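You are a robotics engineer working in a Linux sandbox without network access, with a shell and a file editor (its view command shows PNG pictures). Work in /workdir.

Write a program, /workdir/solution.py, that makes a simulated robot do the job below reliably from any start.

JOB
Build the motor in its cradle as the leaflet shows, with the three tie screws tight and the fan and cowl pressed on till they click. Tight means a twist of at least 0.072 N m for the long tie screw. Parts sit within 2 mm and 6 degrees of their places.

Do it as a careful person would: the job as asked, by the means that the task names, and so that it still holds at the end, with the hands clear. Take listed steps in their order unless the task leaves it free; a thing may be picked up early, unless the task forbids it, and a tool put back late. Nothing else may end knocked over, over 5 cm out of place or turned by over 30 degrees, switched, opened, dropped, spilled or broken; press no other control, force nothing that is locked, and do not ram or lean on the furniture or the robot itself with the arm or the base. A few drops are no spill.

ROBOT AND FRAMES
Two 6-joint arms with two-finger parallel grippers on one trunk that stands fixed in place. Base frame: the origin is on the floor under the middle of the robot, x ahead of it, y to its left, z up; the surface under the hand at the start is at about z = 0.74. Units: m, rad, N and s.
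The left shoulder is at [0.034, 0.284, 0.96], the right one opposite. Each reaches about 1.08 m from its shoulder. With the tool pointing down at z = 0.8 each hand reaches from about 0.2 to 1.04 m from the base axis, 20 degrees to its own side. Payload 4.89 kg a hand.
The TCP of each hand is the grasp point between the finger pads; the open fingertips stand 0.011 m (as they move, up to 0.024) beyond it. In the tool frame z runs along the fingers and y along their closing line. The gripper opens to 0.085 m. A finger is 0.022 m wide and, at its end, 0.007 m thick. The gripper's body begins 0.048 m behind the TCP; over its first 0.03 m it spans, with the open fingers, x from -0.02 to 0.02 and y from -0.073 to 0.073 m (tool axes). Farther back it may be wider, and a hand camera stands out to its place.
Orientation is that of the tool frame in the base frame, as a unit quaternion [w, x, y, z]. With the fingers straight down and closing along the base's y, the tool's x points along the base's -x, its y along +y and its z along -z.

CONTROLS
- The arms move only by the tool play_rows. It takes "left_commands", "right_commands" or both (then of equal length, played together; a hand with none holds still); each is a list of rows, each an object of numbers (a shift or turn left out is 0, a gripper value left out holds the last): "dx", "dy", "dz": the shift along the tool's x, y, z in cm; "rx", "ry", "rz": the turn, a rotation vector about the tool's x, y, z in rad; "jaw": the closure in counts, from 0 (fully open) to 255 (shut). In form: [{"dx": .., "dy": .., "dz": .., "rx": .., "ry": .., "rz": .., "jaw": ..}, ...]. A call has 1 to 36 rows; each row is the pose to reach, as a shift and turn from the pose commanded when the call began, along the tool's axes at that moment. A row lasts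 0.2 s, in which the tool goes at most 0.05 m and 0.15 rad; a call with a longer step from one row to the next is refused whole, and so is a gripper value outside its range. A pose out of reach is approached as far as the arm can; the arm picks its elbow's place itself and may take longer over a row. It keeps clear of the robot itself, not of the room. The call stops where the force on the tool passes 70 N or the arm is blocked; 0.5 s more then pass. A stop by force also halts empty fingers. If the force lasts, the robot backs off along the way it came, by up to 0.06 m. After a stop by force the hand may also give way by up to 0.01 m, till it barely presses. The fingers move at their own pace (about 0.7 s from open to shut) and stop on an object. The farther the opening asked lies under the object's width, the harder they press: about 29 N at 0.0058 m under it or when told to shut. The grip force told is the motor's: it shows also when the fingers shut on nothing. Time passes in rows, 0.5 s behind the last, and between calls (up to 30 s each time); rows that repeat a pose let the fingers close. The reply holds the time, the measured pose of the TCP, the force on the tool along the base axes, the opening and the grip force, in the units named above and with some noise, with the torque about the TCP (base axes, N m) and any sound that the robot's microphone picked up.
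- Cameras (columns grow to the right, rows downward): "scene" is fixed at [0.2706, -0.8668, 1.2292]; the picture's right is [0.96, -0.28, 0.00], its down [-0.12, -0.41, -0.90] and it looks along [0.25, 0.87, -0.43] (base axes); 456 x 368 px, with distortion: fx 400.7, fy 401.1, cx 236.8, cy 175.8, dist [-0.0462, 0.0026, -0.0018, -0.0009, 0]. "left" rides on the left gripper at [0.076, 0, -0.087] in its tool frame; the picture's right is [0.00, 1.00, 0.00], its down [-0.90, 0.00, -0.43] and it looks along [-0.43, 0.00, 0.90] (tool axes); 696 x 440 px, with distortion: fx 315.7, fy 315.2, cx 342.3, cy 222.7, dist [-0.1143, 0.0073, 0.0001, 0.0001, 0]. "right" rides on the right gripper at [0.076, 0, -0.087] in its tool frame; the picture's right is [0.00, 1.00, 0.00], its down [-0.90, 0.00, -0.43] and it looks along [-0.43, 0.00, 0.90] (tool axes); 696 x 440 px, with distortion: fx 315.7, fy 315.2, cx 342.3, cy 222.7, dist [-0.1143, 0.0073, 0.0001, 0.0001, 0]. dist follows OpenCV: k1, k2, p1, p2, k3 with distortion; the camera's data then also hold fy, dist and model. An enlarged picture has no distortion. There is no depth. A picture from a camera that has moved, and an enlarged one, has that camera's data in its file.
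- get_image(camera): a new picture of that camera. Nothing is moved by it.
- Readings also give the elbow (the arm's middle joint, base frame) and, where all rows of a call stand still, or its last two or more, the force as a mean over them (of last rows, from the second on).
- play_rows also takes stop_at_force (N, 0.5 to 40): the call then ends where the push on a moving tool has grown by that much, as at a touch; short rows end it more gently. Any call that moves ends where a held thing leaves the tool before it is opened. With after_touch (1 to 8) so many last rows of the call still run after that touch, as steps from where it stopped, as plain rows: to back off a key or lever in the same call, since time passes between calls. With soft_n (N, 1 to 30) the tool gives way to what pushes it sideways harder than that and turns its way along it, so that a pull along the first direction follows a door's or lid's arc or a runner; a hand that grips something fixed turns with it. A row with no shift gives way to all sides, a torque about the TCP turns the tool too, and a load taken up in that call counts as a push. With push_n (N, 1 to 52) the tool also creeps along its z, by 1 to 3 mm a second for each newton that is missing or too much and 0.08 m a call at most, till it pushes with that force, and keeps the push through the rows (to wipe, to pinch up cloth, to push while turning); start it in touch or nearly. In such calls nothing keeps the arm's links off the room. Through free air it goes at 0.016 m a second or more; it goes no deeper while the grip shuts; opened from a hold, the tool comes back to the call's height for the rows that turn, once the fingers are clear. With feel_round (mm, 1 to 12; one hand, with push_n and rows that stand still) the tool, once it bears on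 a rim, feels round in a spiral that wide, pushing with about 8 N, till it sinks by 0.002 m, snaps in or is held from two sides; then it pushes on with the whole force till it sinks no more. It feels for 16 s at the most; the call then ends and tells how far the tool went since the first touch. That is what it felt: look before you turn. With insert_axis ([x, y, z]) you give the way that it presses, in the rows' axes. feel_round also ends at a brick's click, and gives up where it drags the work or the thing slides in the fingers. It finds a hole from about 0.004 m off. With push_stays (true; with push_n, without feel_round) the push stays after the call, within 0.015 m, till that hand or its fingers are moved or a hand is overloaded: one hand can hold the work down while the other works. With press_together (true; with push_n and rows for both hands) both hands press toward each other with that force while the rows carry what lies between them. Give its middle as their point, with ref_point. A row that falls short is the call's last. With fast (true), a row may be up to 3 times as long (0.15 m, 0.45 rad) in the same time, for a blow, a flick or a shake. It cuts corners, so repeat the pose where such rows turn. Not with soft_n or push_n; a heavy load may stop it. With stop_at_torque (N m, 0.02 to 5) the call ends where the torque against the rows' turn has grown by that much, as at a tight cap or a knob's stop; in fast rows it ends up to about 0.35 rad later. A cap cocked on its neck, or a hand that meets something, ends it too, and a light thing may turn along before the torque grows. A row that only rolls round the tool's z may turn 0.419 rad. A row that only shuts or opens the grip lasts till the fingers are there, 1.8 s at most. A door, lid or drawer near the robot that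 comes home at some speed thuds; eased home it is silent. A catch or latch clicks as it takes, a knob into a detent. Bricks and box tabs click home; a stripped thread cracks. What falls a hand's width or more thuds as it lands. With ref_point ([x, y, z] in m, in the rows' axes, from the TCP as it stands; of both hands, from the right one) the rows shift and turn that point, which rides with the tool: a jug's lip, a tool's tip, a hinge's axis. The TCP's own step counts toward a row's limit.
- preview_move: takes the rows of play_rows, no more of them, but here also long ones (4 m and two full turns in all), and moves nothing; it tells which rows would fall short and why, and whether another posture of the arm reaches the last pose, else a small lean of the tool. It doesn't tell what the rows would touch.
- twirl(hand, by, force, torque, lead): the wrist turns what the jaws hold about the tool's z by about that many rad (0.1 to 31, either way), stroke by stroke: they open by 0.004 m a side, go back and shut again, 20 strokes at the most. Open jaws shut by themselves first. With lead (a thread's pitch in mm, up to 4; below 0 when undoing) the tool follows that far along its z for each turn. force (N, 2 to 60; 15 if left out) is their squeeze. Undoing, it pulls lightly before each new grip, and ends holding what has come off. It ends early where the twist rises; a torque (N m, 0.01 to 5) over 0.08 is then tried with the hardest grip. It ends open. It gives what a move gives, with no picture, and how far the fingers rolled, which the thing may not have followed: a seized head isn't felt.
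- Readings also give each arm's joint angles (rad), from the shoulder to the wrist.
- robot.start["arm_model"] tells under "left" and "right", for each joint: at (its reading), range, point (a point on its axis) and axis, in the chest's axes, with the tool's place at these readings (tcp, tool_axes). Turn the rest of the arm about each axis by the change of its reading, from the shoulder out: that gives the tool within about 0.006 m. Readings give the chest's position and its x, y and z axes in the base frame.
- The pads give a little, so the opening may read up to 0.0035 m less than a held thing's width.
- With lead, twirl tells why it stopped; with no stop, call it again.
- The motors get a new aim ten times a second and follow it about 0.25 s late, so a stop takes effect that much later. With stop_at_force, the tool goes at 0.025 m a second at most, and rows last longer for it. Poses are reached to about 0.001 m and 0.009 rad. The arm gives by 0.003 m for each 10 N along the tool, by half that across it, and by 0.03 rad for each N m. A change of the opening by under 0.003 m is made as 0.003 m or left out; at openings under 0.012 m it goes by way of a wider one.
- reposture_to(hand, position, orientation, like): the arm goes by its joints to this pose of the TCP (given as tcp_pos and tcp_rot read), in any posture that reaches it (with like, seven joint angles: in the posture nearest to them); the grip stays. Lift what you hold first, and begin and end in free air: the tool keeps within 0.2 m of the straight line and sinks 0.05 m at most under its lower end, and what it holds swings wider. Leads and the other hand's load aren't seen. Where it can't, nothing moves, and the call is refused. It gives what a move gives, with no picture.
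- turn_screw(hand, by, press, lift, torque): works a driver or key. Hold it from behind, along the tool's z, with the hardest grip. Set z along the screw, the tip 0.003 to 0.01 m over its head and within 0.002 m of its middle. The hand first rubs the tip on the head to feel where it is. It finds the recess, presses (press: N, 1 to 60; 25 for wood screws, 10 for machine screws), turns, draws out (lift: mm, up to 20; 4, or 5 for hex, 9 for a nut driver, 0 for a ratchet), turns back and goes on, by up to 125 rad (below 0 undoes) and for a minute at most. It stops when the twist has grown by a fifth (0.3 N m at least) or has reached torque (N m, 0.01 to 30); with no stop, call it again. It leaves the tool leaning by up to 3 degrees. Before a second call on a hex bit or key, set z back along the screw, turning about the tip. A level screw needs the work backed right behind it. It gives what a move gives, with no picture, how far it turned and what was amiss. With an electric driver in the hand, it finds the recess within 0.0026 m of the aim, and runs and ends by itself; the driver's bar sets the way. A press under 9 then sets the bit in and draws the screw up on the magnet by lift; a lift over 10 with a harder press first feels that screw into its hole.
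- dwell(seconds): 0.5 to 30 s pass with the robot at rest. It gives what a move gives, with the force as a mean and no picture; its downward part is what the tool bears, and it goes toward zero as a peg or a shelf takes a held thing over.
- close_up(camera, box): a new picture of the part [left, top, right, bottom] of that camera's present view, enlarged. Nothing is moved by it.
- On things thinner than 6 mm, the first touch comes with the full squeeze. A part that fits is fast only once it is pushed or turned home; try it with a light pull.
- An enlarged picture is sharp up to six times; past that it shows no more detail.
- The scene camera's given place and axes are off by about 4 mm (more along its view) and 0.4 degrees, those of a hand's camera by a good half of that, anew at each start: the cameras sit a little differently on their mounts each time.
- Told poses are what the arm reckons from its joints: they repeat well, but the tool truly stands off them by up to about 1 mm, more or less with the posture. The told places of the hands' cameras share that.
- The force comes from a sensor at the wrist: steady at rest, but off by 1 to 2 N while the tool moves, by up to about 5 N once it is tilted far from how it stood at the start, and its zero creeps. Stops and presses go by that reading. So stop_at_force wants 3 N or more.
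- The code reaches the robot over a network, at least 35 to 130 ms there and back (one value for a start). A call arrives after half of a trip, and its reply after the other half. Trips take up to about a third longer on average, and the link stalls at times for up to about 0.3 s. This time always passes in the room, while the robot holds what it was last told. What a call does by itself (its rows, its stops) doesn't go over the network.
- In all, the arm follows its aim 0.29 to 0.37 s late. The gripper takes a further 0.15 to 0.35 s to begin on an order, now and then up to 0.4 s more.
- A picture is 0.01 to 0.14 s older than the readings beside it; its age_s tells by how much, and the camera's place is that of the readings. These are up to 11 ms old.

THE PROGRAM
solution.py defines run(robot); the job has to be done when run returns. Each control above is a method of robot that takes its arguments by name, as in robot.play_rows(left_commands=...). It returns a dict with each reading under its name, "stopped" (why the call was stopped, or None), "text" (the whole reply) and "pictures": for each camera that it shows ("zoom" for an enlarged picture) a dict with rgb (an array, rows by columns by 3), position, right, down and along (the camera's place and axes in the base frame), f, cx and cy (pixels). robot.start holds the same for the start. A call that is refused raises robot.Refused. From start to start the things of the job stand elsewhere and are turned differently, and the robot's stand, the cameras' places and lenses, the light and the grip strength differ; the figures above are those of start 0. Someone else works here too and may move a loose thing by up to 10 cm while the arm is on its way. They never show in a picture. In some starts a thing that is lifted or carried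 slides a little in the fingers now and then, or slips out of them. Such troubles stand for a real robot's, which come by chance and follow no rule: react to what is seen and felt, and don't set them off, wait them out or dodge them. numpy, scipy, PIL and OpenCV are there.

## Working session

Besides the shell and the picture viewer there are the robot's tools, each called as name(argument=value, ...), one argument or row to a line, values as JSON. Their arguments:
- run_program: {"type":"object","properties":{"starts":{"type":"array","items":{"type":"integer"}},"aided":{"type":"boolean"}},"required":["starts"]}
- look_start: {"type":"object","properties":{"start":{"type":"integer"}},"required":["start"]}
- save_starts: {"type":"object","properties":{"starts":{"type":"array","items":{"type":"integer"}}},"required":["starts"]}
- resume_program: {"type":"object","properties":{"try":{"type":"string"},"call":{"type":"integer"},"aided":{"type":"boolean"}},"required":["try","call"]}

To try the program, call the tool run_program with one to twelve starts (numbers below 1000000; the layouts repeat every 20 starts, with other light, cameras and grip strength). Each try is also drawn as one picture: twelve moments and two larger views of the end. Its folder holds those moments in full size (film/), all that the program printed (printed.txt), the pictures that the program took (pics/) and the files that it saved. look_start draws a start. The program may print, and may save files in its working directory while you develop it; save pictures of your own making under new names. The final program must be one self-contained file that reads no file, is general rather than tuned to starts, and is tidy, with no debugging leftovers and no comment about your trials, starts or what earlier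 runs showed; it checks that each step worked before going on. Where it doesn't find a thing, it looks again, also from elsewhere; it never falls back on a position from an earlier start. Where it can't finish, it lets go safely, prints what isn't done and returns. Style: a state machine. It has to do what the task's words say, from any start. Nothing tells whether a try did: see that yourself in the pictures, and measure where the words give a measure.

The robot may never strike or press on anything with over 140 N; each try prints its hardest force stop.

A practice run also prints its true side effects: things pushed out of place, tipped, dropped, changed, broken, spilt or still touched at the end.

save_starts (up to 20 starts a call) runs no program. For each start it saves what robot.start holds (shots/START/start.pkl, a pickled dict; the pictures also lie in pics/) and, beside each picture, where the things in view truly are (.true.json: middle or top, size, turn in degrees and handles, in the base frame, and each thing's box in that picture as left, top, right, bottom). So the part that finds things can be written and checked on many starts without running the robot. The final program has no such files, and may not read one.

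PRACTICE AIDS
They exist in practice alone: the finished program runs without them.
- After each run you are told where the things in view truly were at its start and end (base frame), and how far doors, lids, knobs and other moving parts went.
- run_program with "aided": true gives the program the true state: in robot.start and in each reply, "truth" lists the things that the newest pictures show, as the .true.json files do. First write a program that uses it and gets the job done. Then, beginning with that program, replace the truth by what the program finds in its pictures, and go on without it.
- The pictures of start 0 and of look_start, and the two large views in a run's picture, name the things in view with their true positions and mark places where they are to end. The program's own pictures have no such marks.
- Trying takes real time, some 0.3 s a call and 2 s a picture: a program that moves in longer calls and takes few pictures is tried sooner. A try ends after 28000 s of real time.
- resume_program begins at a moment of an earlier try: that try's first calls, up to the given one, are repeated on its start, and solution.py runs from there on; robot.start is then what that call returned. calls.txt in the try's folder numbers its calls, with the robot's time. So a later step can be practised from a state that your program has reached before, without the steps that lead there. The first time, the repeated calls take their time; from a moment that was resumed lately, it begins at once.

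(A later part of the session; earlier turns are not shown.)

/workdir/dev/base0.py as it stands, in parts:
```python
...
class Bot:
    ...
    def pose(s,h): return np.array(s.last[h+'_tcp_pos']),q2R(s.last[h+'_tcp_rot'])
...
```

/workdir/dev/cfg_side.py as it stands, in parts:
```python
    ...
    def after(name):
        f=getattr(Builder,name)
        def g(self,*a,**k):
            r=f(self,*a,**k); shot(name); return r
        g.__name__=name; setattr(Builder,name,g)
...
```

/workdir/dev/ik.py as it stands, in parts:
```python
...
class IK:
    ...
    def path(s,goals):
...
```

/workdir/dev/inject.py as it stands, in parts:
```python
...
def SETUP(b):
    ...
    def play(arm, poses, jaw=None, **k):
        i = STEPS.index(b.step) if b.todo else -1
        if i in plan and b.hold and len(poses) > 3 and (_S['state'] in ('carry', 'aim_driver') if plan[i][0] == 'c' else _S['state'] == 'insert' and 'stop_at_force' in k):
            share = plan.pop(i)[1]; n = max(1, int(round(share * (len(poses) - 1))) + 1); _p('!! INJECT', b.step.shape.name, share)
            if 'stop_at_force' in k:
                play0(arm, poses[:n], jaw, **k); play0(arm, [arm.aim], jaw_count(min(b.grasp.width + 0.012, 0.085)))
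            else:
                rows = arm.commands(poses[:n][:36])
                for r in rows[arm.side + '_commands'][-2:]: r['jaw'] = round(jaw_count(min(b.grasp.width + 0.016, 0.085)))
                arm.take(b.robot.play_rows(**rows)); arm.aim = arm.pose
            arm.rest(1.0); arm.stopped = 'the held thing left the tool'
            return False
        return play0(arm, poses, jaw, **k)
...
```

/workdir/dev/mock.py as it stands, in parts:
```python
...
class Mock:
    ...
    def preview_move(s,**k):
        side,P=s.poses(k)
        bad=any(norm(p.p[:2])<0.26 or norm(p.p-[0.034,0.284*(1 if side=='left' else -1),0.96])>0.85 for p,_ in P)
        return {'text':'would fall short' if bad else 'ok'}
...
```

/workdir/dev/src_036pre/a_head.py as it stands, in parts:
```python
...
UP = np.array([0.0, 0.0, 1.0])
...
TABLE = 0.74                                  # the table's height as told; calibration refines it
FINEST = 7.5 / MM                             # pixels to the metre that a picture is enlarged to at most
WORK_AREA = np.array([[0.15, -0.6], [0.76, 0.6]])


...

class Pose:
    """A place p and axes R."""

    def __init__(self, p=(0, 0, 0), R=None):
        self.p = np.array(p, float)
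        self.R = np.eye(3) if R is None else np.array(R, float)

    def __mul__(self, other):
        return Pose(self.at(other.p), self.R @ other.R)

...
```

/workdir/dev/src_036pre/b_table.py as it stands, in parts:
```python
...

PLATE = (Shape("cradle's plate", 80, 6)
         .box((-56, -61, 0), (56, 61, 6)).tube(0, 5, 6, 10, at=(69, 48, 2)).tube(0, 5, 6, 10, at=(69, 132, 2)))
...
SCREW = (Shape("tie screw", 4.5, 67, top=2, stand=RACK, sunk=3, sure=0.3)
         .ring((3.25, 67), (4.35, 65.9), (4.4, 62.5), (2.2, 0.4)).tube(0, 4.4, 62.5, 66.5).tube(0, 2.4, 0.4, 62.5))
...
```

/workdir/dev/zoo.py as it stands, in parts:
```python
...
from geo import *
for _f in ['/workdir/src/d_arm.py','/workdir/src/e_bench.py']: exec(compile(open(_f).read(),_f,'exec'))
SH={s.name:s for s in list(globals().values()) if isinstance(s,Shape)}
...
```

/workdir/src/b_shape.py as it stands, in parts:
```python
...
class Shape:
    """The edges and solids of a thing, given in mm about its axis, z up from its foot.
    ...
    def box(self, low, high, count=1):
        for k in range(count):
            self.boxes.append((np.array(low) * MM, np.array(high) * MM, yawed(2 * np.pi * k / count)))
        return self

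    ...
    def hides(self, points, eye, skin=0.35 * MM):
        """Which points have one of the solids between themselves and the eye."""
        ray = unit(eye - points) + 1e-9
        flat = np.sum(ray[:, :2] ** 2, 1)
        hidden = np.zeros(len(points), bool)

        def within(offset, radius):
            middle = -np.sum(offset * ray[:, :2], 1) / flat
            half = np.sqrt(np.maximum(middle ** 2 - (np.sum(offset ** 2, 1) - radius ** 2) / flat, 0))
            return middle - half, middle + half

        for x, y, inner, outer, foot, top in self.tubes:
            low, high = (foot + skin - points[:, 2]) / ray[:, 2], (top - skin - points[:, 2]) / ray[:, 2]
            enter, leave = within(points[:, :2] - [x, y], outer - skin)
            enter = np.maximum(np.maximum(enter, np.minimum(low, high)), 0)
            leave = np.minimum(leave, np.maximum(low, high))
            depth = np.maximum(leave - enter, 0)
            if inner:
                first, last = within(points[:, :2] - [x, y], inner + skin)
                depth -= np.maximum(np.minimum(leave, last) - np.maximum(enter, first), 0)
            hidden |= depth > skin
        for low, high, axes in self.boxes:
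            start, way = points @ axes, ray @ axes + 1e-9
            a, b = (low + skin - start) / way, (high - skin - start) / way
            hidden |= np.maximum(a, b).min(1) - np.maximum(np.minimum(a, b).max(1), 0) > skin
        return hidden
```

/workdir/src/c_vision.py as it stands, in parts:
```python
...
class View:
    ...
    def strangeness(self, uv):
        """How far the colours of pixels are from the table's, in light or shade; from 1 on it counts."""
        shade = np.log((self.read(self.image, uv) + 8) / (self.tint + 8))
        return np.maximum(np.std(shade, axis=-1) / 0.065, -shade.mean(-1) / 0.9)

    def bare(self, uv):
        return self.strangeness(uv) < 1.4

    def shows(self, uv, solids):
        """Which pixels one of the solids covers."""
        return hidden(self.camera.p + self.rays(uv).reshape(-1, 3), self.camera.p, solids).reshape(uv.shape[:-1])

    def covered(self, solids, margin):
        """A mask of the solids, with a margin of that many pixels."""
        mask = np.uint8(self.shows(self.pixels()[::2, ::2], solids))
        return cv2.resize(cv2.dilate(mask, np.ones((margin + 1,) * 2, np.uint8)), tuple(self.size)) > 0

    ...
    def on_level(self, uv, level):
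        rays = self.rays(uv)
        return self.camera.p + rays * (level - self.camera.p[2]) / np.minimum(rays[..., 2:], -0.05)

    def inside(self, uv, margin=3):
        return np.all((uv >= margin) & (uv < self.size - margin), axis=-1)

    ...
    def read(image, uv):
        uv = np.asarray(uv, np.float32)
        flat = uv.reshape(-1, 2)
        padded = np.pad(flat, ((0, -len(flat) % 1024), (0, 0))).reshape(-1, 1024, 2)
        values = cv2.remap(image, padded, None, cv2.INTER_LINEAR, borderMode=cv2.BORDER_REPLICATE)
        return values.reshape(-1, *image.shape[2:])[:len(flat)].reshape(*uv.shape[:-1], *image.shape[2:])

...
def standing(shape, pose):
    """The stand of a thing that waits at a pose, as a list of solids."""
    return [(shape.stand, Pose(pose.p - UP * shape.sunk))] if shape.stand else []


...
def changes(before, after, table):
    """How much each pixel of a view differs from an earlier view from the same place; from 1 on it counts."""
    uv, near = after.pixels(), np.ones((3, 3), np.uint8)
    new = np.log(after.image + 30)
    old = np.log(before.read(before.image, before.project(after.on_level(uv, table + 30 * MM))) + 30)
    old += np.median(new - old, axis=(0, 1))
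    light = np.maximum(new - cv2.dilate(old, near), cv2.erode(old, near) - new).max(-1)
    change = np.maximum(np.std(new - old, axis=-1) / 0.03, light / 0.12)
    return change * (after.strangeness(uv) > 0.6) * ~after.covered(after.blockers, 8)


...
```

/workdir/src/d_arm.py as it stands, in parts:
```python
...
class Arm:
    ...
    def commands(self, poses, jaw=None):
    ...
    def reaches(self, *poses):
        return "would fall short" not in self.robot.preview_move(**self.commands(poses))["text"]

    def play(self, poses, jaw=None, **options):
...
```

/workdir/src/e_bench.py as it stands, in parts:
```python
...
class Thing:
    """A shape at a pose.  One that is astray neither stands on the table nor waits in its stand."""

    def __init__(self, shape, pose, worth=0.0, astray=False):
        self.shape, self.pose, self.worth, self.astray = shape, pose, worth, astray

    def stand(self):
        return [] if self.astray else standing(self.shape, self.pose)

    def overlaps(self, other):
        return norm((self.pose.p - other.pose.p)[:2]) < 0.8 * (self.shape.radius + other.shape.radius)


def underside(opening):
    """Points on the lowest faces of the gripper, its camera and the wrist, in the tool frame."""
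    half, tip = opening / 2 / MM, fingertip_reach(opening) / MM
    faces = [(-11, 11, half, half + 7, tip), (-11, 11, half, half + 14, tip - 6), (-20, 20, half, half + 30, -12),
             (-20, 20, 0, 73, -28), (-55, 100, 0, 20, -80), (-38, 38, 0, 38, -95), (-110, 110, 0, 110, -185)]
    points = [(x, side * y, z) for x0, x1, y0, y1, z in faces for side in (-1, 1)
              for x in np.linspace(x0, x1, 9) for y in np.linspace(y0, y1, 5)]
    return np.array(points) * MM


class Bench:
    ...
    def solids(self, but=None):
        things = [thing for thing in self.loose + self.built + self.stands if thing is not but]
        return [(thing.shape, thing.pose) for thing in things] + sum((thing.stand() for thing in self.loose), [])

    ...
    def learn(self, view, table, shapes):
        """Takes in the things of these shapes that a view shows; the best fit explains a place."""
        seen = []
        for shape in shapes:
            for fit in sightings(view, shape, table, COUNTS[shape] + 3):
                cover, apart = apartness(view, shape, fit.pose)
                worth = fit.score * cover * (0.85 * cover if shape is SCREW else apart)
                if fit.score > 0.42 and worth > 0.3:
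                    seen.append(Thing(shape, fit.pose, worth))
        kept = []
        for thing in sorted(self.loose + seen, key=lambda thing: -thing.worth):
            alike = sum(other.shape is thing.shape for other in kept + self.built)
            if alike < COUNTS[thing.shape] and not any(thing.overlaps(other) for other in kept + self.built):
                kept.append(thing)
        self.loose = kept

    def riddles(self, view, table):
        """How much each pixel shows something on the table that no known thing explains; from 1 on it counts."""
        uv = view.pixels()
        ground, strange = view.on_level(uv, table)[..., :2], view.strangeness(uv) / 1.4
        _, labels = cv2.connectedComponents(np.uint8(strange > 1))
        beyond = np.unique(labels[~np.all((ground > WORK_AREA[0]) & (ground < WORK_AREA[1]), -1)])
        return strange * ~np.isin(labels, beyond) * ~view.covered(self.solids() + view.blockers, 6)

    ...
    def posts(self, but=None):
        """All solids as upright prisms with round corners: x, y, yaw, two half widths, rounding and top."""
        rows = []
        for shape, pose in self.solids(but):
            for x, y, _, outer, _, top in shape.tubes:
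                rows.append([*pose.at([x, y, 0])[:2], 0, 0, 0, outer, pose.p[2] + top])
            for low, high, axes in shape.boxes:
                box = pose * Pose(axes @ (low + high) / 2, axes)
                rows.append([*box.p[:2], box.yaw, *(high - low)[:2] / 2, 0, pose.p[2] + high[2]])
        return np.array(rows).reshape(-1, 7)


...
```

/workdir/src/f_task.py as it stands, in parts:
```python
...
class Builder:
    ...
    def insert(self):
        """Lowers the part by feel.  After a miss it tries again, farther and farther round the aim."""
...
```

```bash
cd /workdir; for r in 030_start0 032_start0 032_start2 035_start0 035_start1001 035_start1004 036_start5 036_start0; do echo "--- $r"; grep -B7 "left the tool" runs/$r/log.txt | grep -v -e preview -e "  fit" -e "hold \[" | sed 's/M\[[^]]*\]//; s/lean([^)]*)//; s/play_rows//' | cut -c1-190 | tail -5; done
```

```text
--- 030_start0
  #234 t418 r  n5  -> (423.9 -266.7 48.0) h-0.0  F[-0.5, -0.3, 0.0]  w34.0 g0 
== grip seal  (call 235, t 418)
  #236 t420 r  n2  -> (423.9 -265.6 47.9) h-0.0  F[-0.6, -0.3, -0.1]  w34.0 g0 
  #237 t422 r  n6 {'stop_at_force': 6} -> (424.0 -266.4 26.4) h-0.0  F[-0.2, -0.5, -0.3]  w34.0 g0 
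  #238 t424 r  n1  -> (424.0 -266.4 26.3) h-0.0  F[-0.1, 0.0, -0.3]  w18.9 g0 stopped in row 1 (right hand): the held thing left the tool; the commanded pose is now the measured one
--- 032_start0
== insert end shield  (call 170, t 289)
     truth shield (464 25 144) yaw -87.0 tilt 2
  #171 t290 r  n2  -> (458.1 23.9 184.1) h14.6  F[-0.4, -0.2, -0.8]  w32.8 g26 
     truth shield (462 24 107) yaw -87.0 tilt 3
  #172 t296 r  n35 {'stop_at_force': 9.728000000000002} -> (457.1 25.5 149.2) h14.6  F[-0.2, -0.1, 0.5]  w25.2 g0 stopped in row 26 (right hand): the held thing left the tool; the commanded 
--- 032_start2
     truth stator (533 207 43) yaw -89.0 tilt 0
  #128 t208 l  n3  -> (534.5 206.7 76.3) h-0.0  F[0.0, 0.4, -4.5]  w58.0 g27 
== carry stator  (call 128, t 208)
     truth stator (533 207 33) yaw -88.0 tilt 0
  #130 t210 l  n11  -> (528.4 168.1 147.7) h-0.0  F[0.6, 0.5, 0.1]  w47.9 g0 stopped in row 5 (left hand): the held thing left the tool; the commanded pose is now the measured one
--- 035_start0
     truth rotor (494 315 124) yaw -90.0 tilt 0
  #128 t229 l  n7  -> (494.0 315.6 182.1) h0.5  F[0.4, 0.1, -2.2]  w8.8 g29 
== carry rotor  (call 128, t 229)
     truth rotor (464 139 16) yaw -4.0 tilt 91
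  #129 t231 l  n13  -> (470.3 138.3 232.8) h-0.0  F[-0.2, -0.5, -0.6]  w0.0 g22 stopped in row 8 (left hand): the held thing left the tool; the commanded pose is now the measured one
--- 035_start1001
  #298 t446 r  n2  -> (364.5 -192.3 26.2) h-45.0  F[0.1, 0.2, 0.6]  w34.4 g0 
     truth seal (365 -192 5) yaw -101.0 tilt 3
  #299 t448 r  n1  -> (364.5 -192.3 26.2) h-45.0  F[0.1, 0.1, 0.6]  w18.4 g15 
     truth seal (364 -193 4) yaw -104.0 tilt 0
  #300 t449 r  n3  -> (364.6 -192.4 38.4) h-45.0  F[-0.1, 0.1, 0.2]  w17.2 g0 stopped in row 3 (right hand): the held thing left the tool; the commanded pose is now the measured one
--- 035_start1004
  #301 t482 r  n5  -> (294.2 -246.5 47.5) h-0.3  F[0.4, -0.6, 0.4]  w33.6 g0 
== grip seal  (call 302, t 482)
  #303 t483 r  n2  -> (294.6 -246.4 47.6) h0.1  F[-0.1, -0.5, 0.2]  w33.6 g0 
  #304 t485 r  n6 {'stop_at_force': 6} -> (290.3 -246.2 27.2) h0.1  F[-0.4, -1.3, 0.4]  w33.6 g0 
  #305 t488 r  n1  -> (290.3 -246.2 27.2) h0.1  F[0.0, -1.0, 0.6]  w18.7 g5 stopped in row 1 (right hand): the held thing left the tool; the commanded pose is now the measured one
--- 036_start5
     truth flange (362 168 24) yaw -95.0 tilt 0
  #52 t110 l  n3  -> (361.5 168.2 49.5) h-5.8  F[-0.5, 0.1, -1.4]  w32.7 g26 
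== carry flange  (call 52, t 110)
     truth flange (363 167 12) yaw -95.0 tilt 0
  #53 t112 l  n12  -> (386.8 128.5 74.0) h-4.2  F[-0.4, 0.1, 0.1]  w23.6 g0 stopped in row 5 (left hand): the held thing left the tool; the commanded pose is now the measured one
--- 036_start0
```

```bash
cd /workdir; grep -E "fit m[0-9]+ tie screw.*(check_hold|genexpr)" runs/*/log.txt | cut -c1-170 | tail -24; grep -n "\.bare(" src/*.py; grep -A12 "== carry tie screw" runs/036_start2/log.txt | grep -v preview | sed 's/M\[[^]]*\]//; s/lean([^)]*)//; s/play_rows//' | cut -c1-150 | head -40
```

```text
runs/018_start0/log.txt:   fit m007 tie screw score 0.40 at (525.7 -125.8 49.4) yaw 0.0 tilt (0.2 -0.2) moved [0.08 0.16 0.03] dyaw 0.0 check_hold
runs/018_start0/log.txt:   fit m009 tie screw score 0.51 at (494.6 25.3 122.4) yaw 45.3 tilt (0.5 0.0) moved [0.05 0.01 0.12] dyaw 0.2 check_hold
runs/018_start0/log.txt:   fit m013 tie screw score 0.35 at (525.2 -164.4 50.2) yaw 0.1 tilt (0.5 -0.2) moved [ 0.34  0.24 -0.05] dyaw -0.0 check_hold
runs/018_start0/log.txt:   fit m015 tie screw score 0.37 at (437.2 57.4 122.4) yaw -14.2 tilt (-0.0 0.0) moved [ 0.01 -0.1  -0.04] dyaw 0.0 check_hold
runs/018_start0/log.txt:   fit m019 tie screw score 0.51 at (525.7 -202.8 50.0) yaw 0.1 tilt (0.4 0.2) moved [-0.57 -0.05  0.06] dyaw 0.1 check_hold
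runs/018_start0/log.txt:   fit m021 tie screw score 0.44 at (438.3 -9.2 122.3) yaw 60.6 tilt (0.0 0.5) moved [0.4  0.02 0.13] dyaw 0.0 check_hold
runs/032_start1/log.txt:   fit m058 tie screw score 0.59 at (522.8 -201.1 51.5) yaw 0.1 tilt (0.9 -1.1) moved [-1.54  1.26  0.27] dyaw 0.1 check_hold
runs/032_start1/log.txt:   fit m060 tie screw score 0.46 at (495.5 26.1 122.5) yaw 61.1 tilt (-2.2 -0.2) moved [ 3.28  1.43 -0.58] dyaw 0.7 check_hold
runs/032_start1/log.txt:   fit m064 tie screw score 0.60 at (521.9 -161.9 52.7) yaw 0.6 tilt (1.2 -1.6) moved [-2.44  2.72  2.28] dyaw 0.6 check_hold
runs/032_start1/log.txt:   fit m066 tie screw score 0.41 at (434.9 58.7 123.3) yaw 1.1 tilt (0.6 -0.7) moved [-0.22  0.23  0.18] dyaw 0.6 check_hold
runs/032_start1/log.txt:   fit m067 tie screw score 0.39 at (438.0 52.5 114.9) yaw 0.8 tilt (-1.8 3.4) moved [ 2.67 -5.7  -2.77] dyaw -0.2 check_hold
runs/032_start1/log.txt:   fit m069 tie screw score 0.41 at (436.9 56.2 122.8) yaw 1.2 tilt (-1.3 1.9) moved [ 1.42 -2.06 -0.08] dyaw 0.1 check_hold
runs/032_start1/log.txt:   fit m070 tie screw score 0.40 at (436.0 55.9 117.6) yaw 2.0 tilt (-1.1 1.7) moved [ 1.41 -2.   -0.07] dyaw 0.8 check_hold
runs/032_start1/log.txt:   fit m072 tie screw score 0.42 at (434.0 58.5 122.2) yaw 1.5 tilt (0.5 -0.6) moved [-0.11 -0.56 -0.18] dyaw -0.6 check_hold
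runs/032_start1/log.txt:   fit m076 tie screw score 0.41 at (532.5 -127.0 47.8) yaw 0.0 tilt (-5.6 -0.0) moved [ 8.51 -0.15 -2.79] dyaw 0.0 check_hold
runs/032_start1/log.txt:   fit m078 tie screw score 0.46 at (435.4 -7.0 123.0) yaw 61.3 tilt (-0.4 -1.2) moved [0.25 2.07 0.06] dyaw 0.8 check_hold
runs/032_start10/log.txt:   fit m055 tie screw score 0.39 at (522.9 -164.2 51.6) yaw -1.7 tilt (1.5 -3.2) moved [-2.13  3.35  0.45] dyaw -1.7 check_hold
runs/032_start10/log.txt:   fit m057 tie screw score 0.45 at (495.7 23.6 120.6) yaw 59.5 tilt (-0.5 -0.1) moved [ 3.33 -0.77 -3.12] dyaw 0.1 check_hold
runs/032_start10/log.txt:   fit m061 tie screw score 0.31 at (532.8 -129.0 47.8) yaw 1.0 tilt (-3.8 -0.2) moved [ 6.55  0.09 -2.59] dyaw 1.0 check_hold
runs/032_start10/log.txt:   fit m063 tie screw score 0.38 at (432.6 59.4 126.2) yaw -58.6 tilt (0.2 -0.2) moved [-1.34  1.65  2.44] dyaw -0.1 check_hold
runs/032_start10/log.txt:   fit m064 tie screw score 0.41 at (431.6 63.0 120.9) yaw -58.3 tilt (1.8 -3.2) moved [-3.16  5.02  2.87] dyaw 0.2 check_hold
runs/032_start10/log.txt:   fit m066 tie screw score 0.38 at (437.1 52.2 123.3) yaw -58.3 tilt (-2.3 3.6) moved [ 2.69 -5.04  0.  ] dyaw 0.1 check_hold
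runs/032_start10/log.txt:   fit m067 tie screw score 0.34 at (432.7 58.6 120.8) yaw -59.1 tilt (0.4 -0.0) moved [-1.65  1.97  2.74] dyaw -0.9 check_hold
runs/032_start10/log.txt:   fit m069 tie screw score 0.24 at (436.7 52.0 126.0) yaw -58.7 tilt (-2.0 3.5) moved [ 3.61 -6.58  3.31] dyaw 0.1 check_hold
src/c_vision.py:281:    seen, bare = view.inside(uv) & ~view.shows(uv, view.blockers), view.bare(uv)
== carry tie screw  (call 220, t 431)
     truth screw (496 25 154) yaw -45.0 tilt 0
  #221 t434 r  n14  -> (492.9 24.7 205.6) h-0.0  F[0.5, 0.2, 0.6]  w8.6 g28 
    hold [ 0.13 -0.83 70.68] (-0.1 0.0)
== insert tie screw  (call 221, t 434)
     truth screw (496 25 146) yaw -45.0 tilt 0
  #222 t436 r  n2  -> (493.1 24.5 197.6) h-0.0  F[-0.2, -0.2, 1.4]  w8.6 g28 
  #223 t437 r  n2  -> (493.2 24.5 197.6) h-0.0  F[-0.1, 0.0, 1.3]  w8.6 g28 
  #224 t438 r  n2  -> (493.7 25.8 197.7) h-0.0  F[0.0, -0.3, 0.0]  w8.6 g28 
  #225 t440 r  n2  -> (492.9 25.6 197.3) h-0.0  F[0.9, 0.1, 1.6]  w8.6 g28 
     truth shield (461 25 107) yaw -90.0 tilt 3
  #226 t441 r  n31 {'stop_at_force': 4} -> (493.0 25.6 196.8) h-0.0  F[0.1, 0.7, 2.3]  w8.6 g28 stopped in row 4 (right hand): the force on the tool c
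  #227 t442 r dwell n0 {'seconds': 0.5} -> (493.0 25.6 196.9) h-0.0  F[-0.3, 0.7, 2.3]  w8.6 g28 
--
== carry tie screw  (call 228, t 444)
     truth shield (461 25 106) yaw -90.0 tilt 0
  #229 t445 r  n4  -> (493.5 24.8 203.9) h-0.0  F[0.2, 0.8, 0.3]  w8.6 g28 
   fit m043 end shield score 0.70 at (455.2 23.8 87.4) yaw 0.2 tilt (-0.1 0.1) moved [ 0.11 -0.34  0.24] dyaw 0.3 measure
    hold [ 0.13 -0.83 70.68] (-0.1 0.0)
== insert tie screw  (call 230, t 445)
  #231 t447 r  n2  -> (492.3 25.4 197.8) h-0.0  F[0.1, 0.3, 2.6]  w8.6 g28 
     truth shield (461 25 107) yaw -90.0 tilt 4
  #232 t449 r  n31 {'stop_at_force': 4} -> (492.8 25.5 196.7) h-0.0  F[0.4, -0.1, 2.1]  w8.6 g28 stopped in row 4 (right hand): the force on the tool 
  #233 t450 r dwell n0 {'seconds': 0.5} -> (492.8 25.5 196.8) h-0.0  F[0.1, -0.1, 2.3]  w8.6 g28 
  #234 t452 r  n2  -> (492.8 25.5 196.8) h-0.0  F[0.0, -0.1, 2.4]  w8.6 g28 
!! the tie screw doesn't go in; trying again
    hold [ 0.13 -0.83 70.68] (-0.1 0.0)
== carry tie screw  (call 234, t 452)
     truth shield (461 25 106) yaw -90.0 tilt 0
  #235 t454 r  n4  -> (493.1 24.6 203.8) h-0.0  F[0.2, 0.5, 0.4]  w8.6 g28 
   fit m044 end shield score 0.70 at (455.2 23.7 87.5) yaw 0.2 tilt (-0.1 0.1) moved [ 0.03 -0.12  0.07] dyaw 0.0 measure
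    hold [ 0.13 -0.83 70.68] (-0.1 0.0)
== insert tie screw  (call 236, t 454)
  #237 t456 r  n2  -> (493.3 24.0 197.5) h-0.0  F[-0.2, 0.4, 2.5]  w8.6 g28 
     truth shield (461 25 107) yaw -90.0 tilt 5
     truth screw (497 24 145) yaw -45.0 tilt 1
  #238 t457 r  n31 {'stop_at_force': 4} -> (493.8 23.7 196.7) h-0.0  F[0.2, 0.4, 2.9]  w8.6 g28 stopped in row 4 (right hand): the force on the tool c
  #239 t458 r dwell n0 {'seconds': 0.5} -> (493.8 23.7 196.8) h-0.0  F[0.1, 0.1, 2.8]  w8.6 g28 
  #240 t460 r  n2  -> (493.8 23.7 196.8) h-0.0  F[-0.1, 0.3, 2.8]  w8.6 g28 
!! the tie screw doesn't go in; trying again
```

```bash
cd /workdir; cp -r src dev/src_036; cat dev/sub.py; python3 - <<'E'
import sys; sys.path.insert(0,'dev')
def sub(f,a,b,n=1):
    s=open(f).read(); assert s.count(a)>=1,(f,a); assert n==0 or s.count(a)==n,(f,a,s.count(a)); open(f,'w').write(s.replace(a,b))
A,B,C,D,E_,F='src/a_head.py','src/b_table.py','src/c_vision.py','src/d_arm.py','src/e_bench.py','src/f_task.py'
# ---- head
sub(A,"WORK_AREA = np.array([[0.15, -0.6], [0.76, 0.6]])\n","WORK_AREA = np.array([[0.15, -0.6], [0.76, 0.6]])     # where things are looked for\nFALL_AREA = np.array([[0.26, -0.52], [0.65, 0.52]])   # where a fallen part can be picked up\n")
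sub(A,'''class Pose:
''','''def within(area, points):
    return np.all((points[..., :2] > area[0]) & (points[..., :2] < area[1]), axis=-1)


class Pose:
''')
sub('src/b_shape.py','''        def within(offset, radius):''','''        def crossings(offset, radius):''')
sub('src/b_shape.py','within(points[:, :2]','crossings(points[:, :2]',2)
# ---- table
sub(B,'''PLATE = (''','''FAR_SIDE = (Shape("room left to the leaflet and what else stands behind the work")
            .box((660, -700, 0), (900, 700, 100)).box((700, -700, 0), (900, 700, 160))
            .box((740, -700, 0), (900, 700, 215)).box((780, -700, 0), (900, 700, 270)))
PLATE = (''')
# ---- vision
sub(C,'''    def bare(self, uv):
        return self.strangeness(uv) < 1.4

''','')
sub(C,'''    seen, bare = view.inside(uv) & ~view.shows(uv, view.blockers), view.bare(uv)
    body, halo = away == 0, (away > 2.5) & (away < 4.5)
    return np.sum(body & seen & ~bare) / max(body.sum(), 1), np.mean(bare[halo & seen].tolist() or [0])
''','''    seen, strange = view.inside(uv) & ~view.shows(uv, view.blockers), view.strangeness(uv)
    body, halo = away == 0, (away > 2.5) & (away < 4.5)
    cover = np.sum(body & seen & (strange > (0.8 if shape.stand else 1.2))) / max(body.sum(), 1)
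    return cover, np.mean((strange[halo & seen] < 1.4).tolist() or [0])
''')
sub(C,"~after.covered(after.blockers, 8)","~after.covered(before.blockers, 12)")
# ---- arm
sub(D,'''        return "would fall short" not in self.robot.preview_move(**self.commands(poses))["text"]
''','''        """Whether the hand can get to the poses, once the other is out of the way."""
        text = self.robot.preview_move(**self.commands(poses))["text"]
        return "would fall short" not in text or "meet the other arm" in text
''')
# ---- bench
sub(E_,'''    """A shape at a pose.  One that is astray neither stands on the table nor waits in its stand."""

    def __init__(self, shape, pose, worth=0.0, astray=False):
        self.shape, self.pose, self.worth, self.astray = shape, pose, worth, astray

    def stand(self):
        return [] if self.astray else standing(self.shape, self.pose)
''','''    """A shape at a pose.  One that waits stands upright on the table or in its stand."""

    def __init__(self, shape, pose, worth=0.0, waits=True):
        self.shape, self.pose, self.worth, self.waits = shape, pose, worth, waits

    def stand(self):
        return standing(self.shape, self.pose) if self.waits else []
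''')
sub(E_,'''    faces = [(-11, 11, half, half + 7, tip), (-11, 11, half, half + 14, tip - 6), (-20, 20, half, half + 30, -12),
             (-20, 20, 0, 73, -28), (-55, 100, 0, 20, -80), (-38, 38, 0, 38, -95), (-110, 110, 0, 110, -185)]
''','''    faces = [(-11, 11, half, half + 7, tip), (-11, 11, half, half + 14, tip - 6),
             (-20, 20, half, half + 31, tip - 40), (-20, 20, 0, half / 2 + 52, tip - 56), (-20, 20, 0, 73, tip - 70),
             (-55, 100, 0, 20, -80), (-38, 38, 0, 38, -95), (-110, 110, 0, 110, -185)]
''')
sub(E_,"(0.85 * cover if shape is SCREW else apart)","(cover * min(apart + 0.2, 0.85) if shape is SCREW else apart)")
sub(E_,'''        ground, strange = view.on_level(uv, table)[..., :2], view.strangeness(uv) / 1.4
''','''        strange = view.strangeness(uv) / 1.4
''')
sub(E_,"labels[~np.all((ground > WORK_AREA[0]) & (ground < WORK_AREA[1]), -1)]","labels[~within(WORK_AREA, view.on_level(uv, table))]")
sub(E_,"        for shape, pose in self.solids(but):\n","        for shape, pose in self.solids(but) + [(FAR_SIDE, Pose(UP * TABLE))]:\n")
E
```

```text
def sub(f,a,b,n=1):
    f='/workdir/src/'+f if '/' not in f else f
    s=open(f).read(); assert s.count(a)==n,(f,a,s.count(a)); open(f,'w').write(s.replace(a,b))
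def between(f,a,b,new):
    f='/workdir/src/'+f if '/' not in f else f
    s=open(f).read(); i=s.index(a); j=s.index(b,i); open(f,'w').write(s[:i]+new+s[j:])
```

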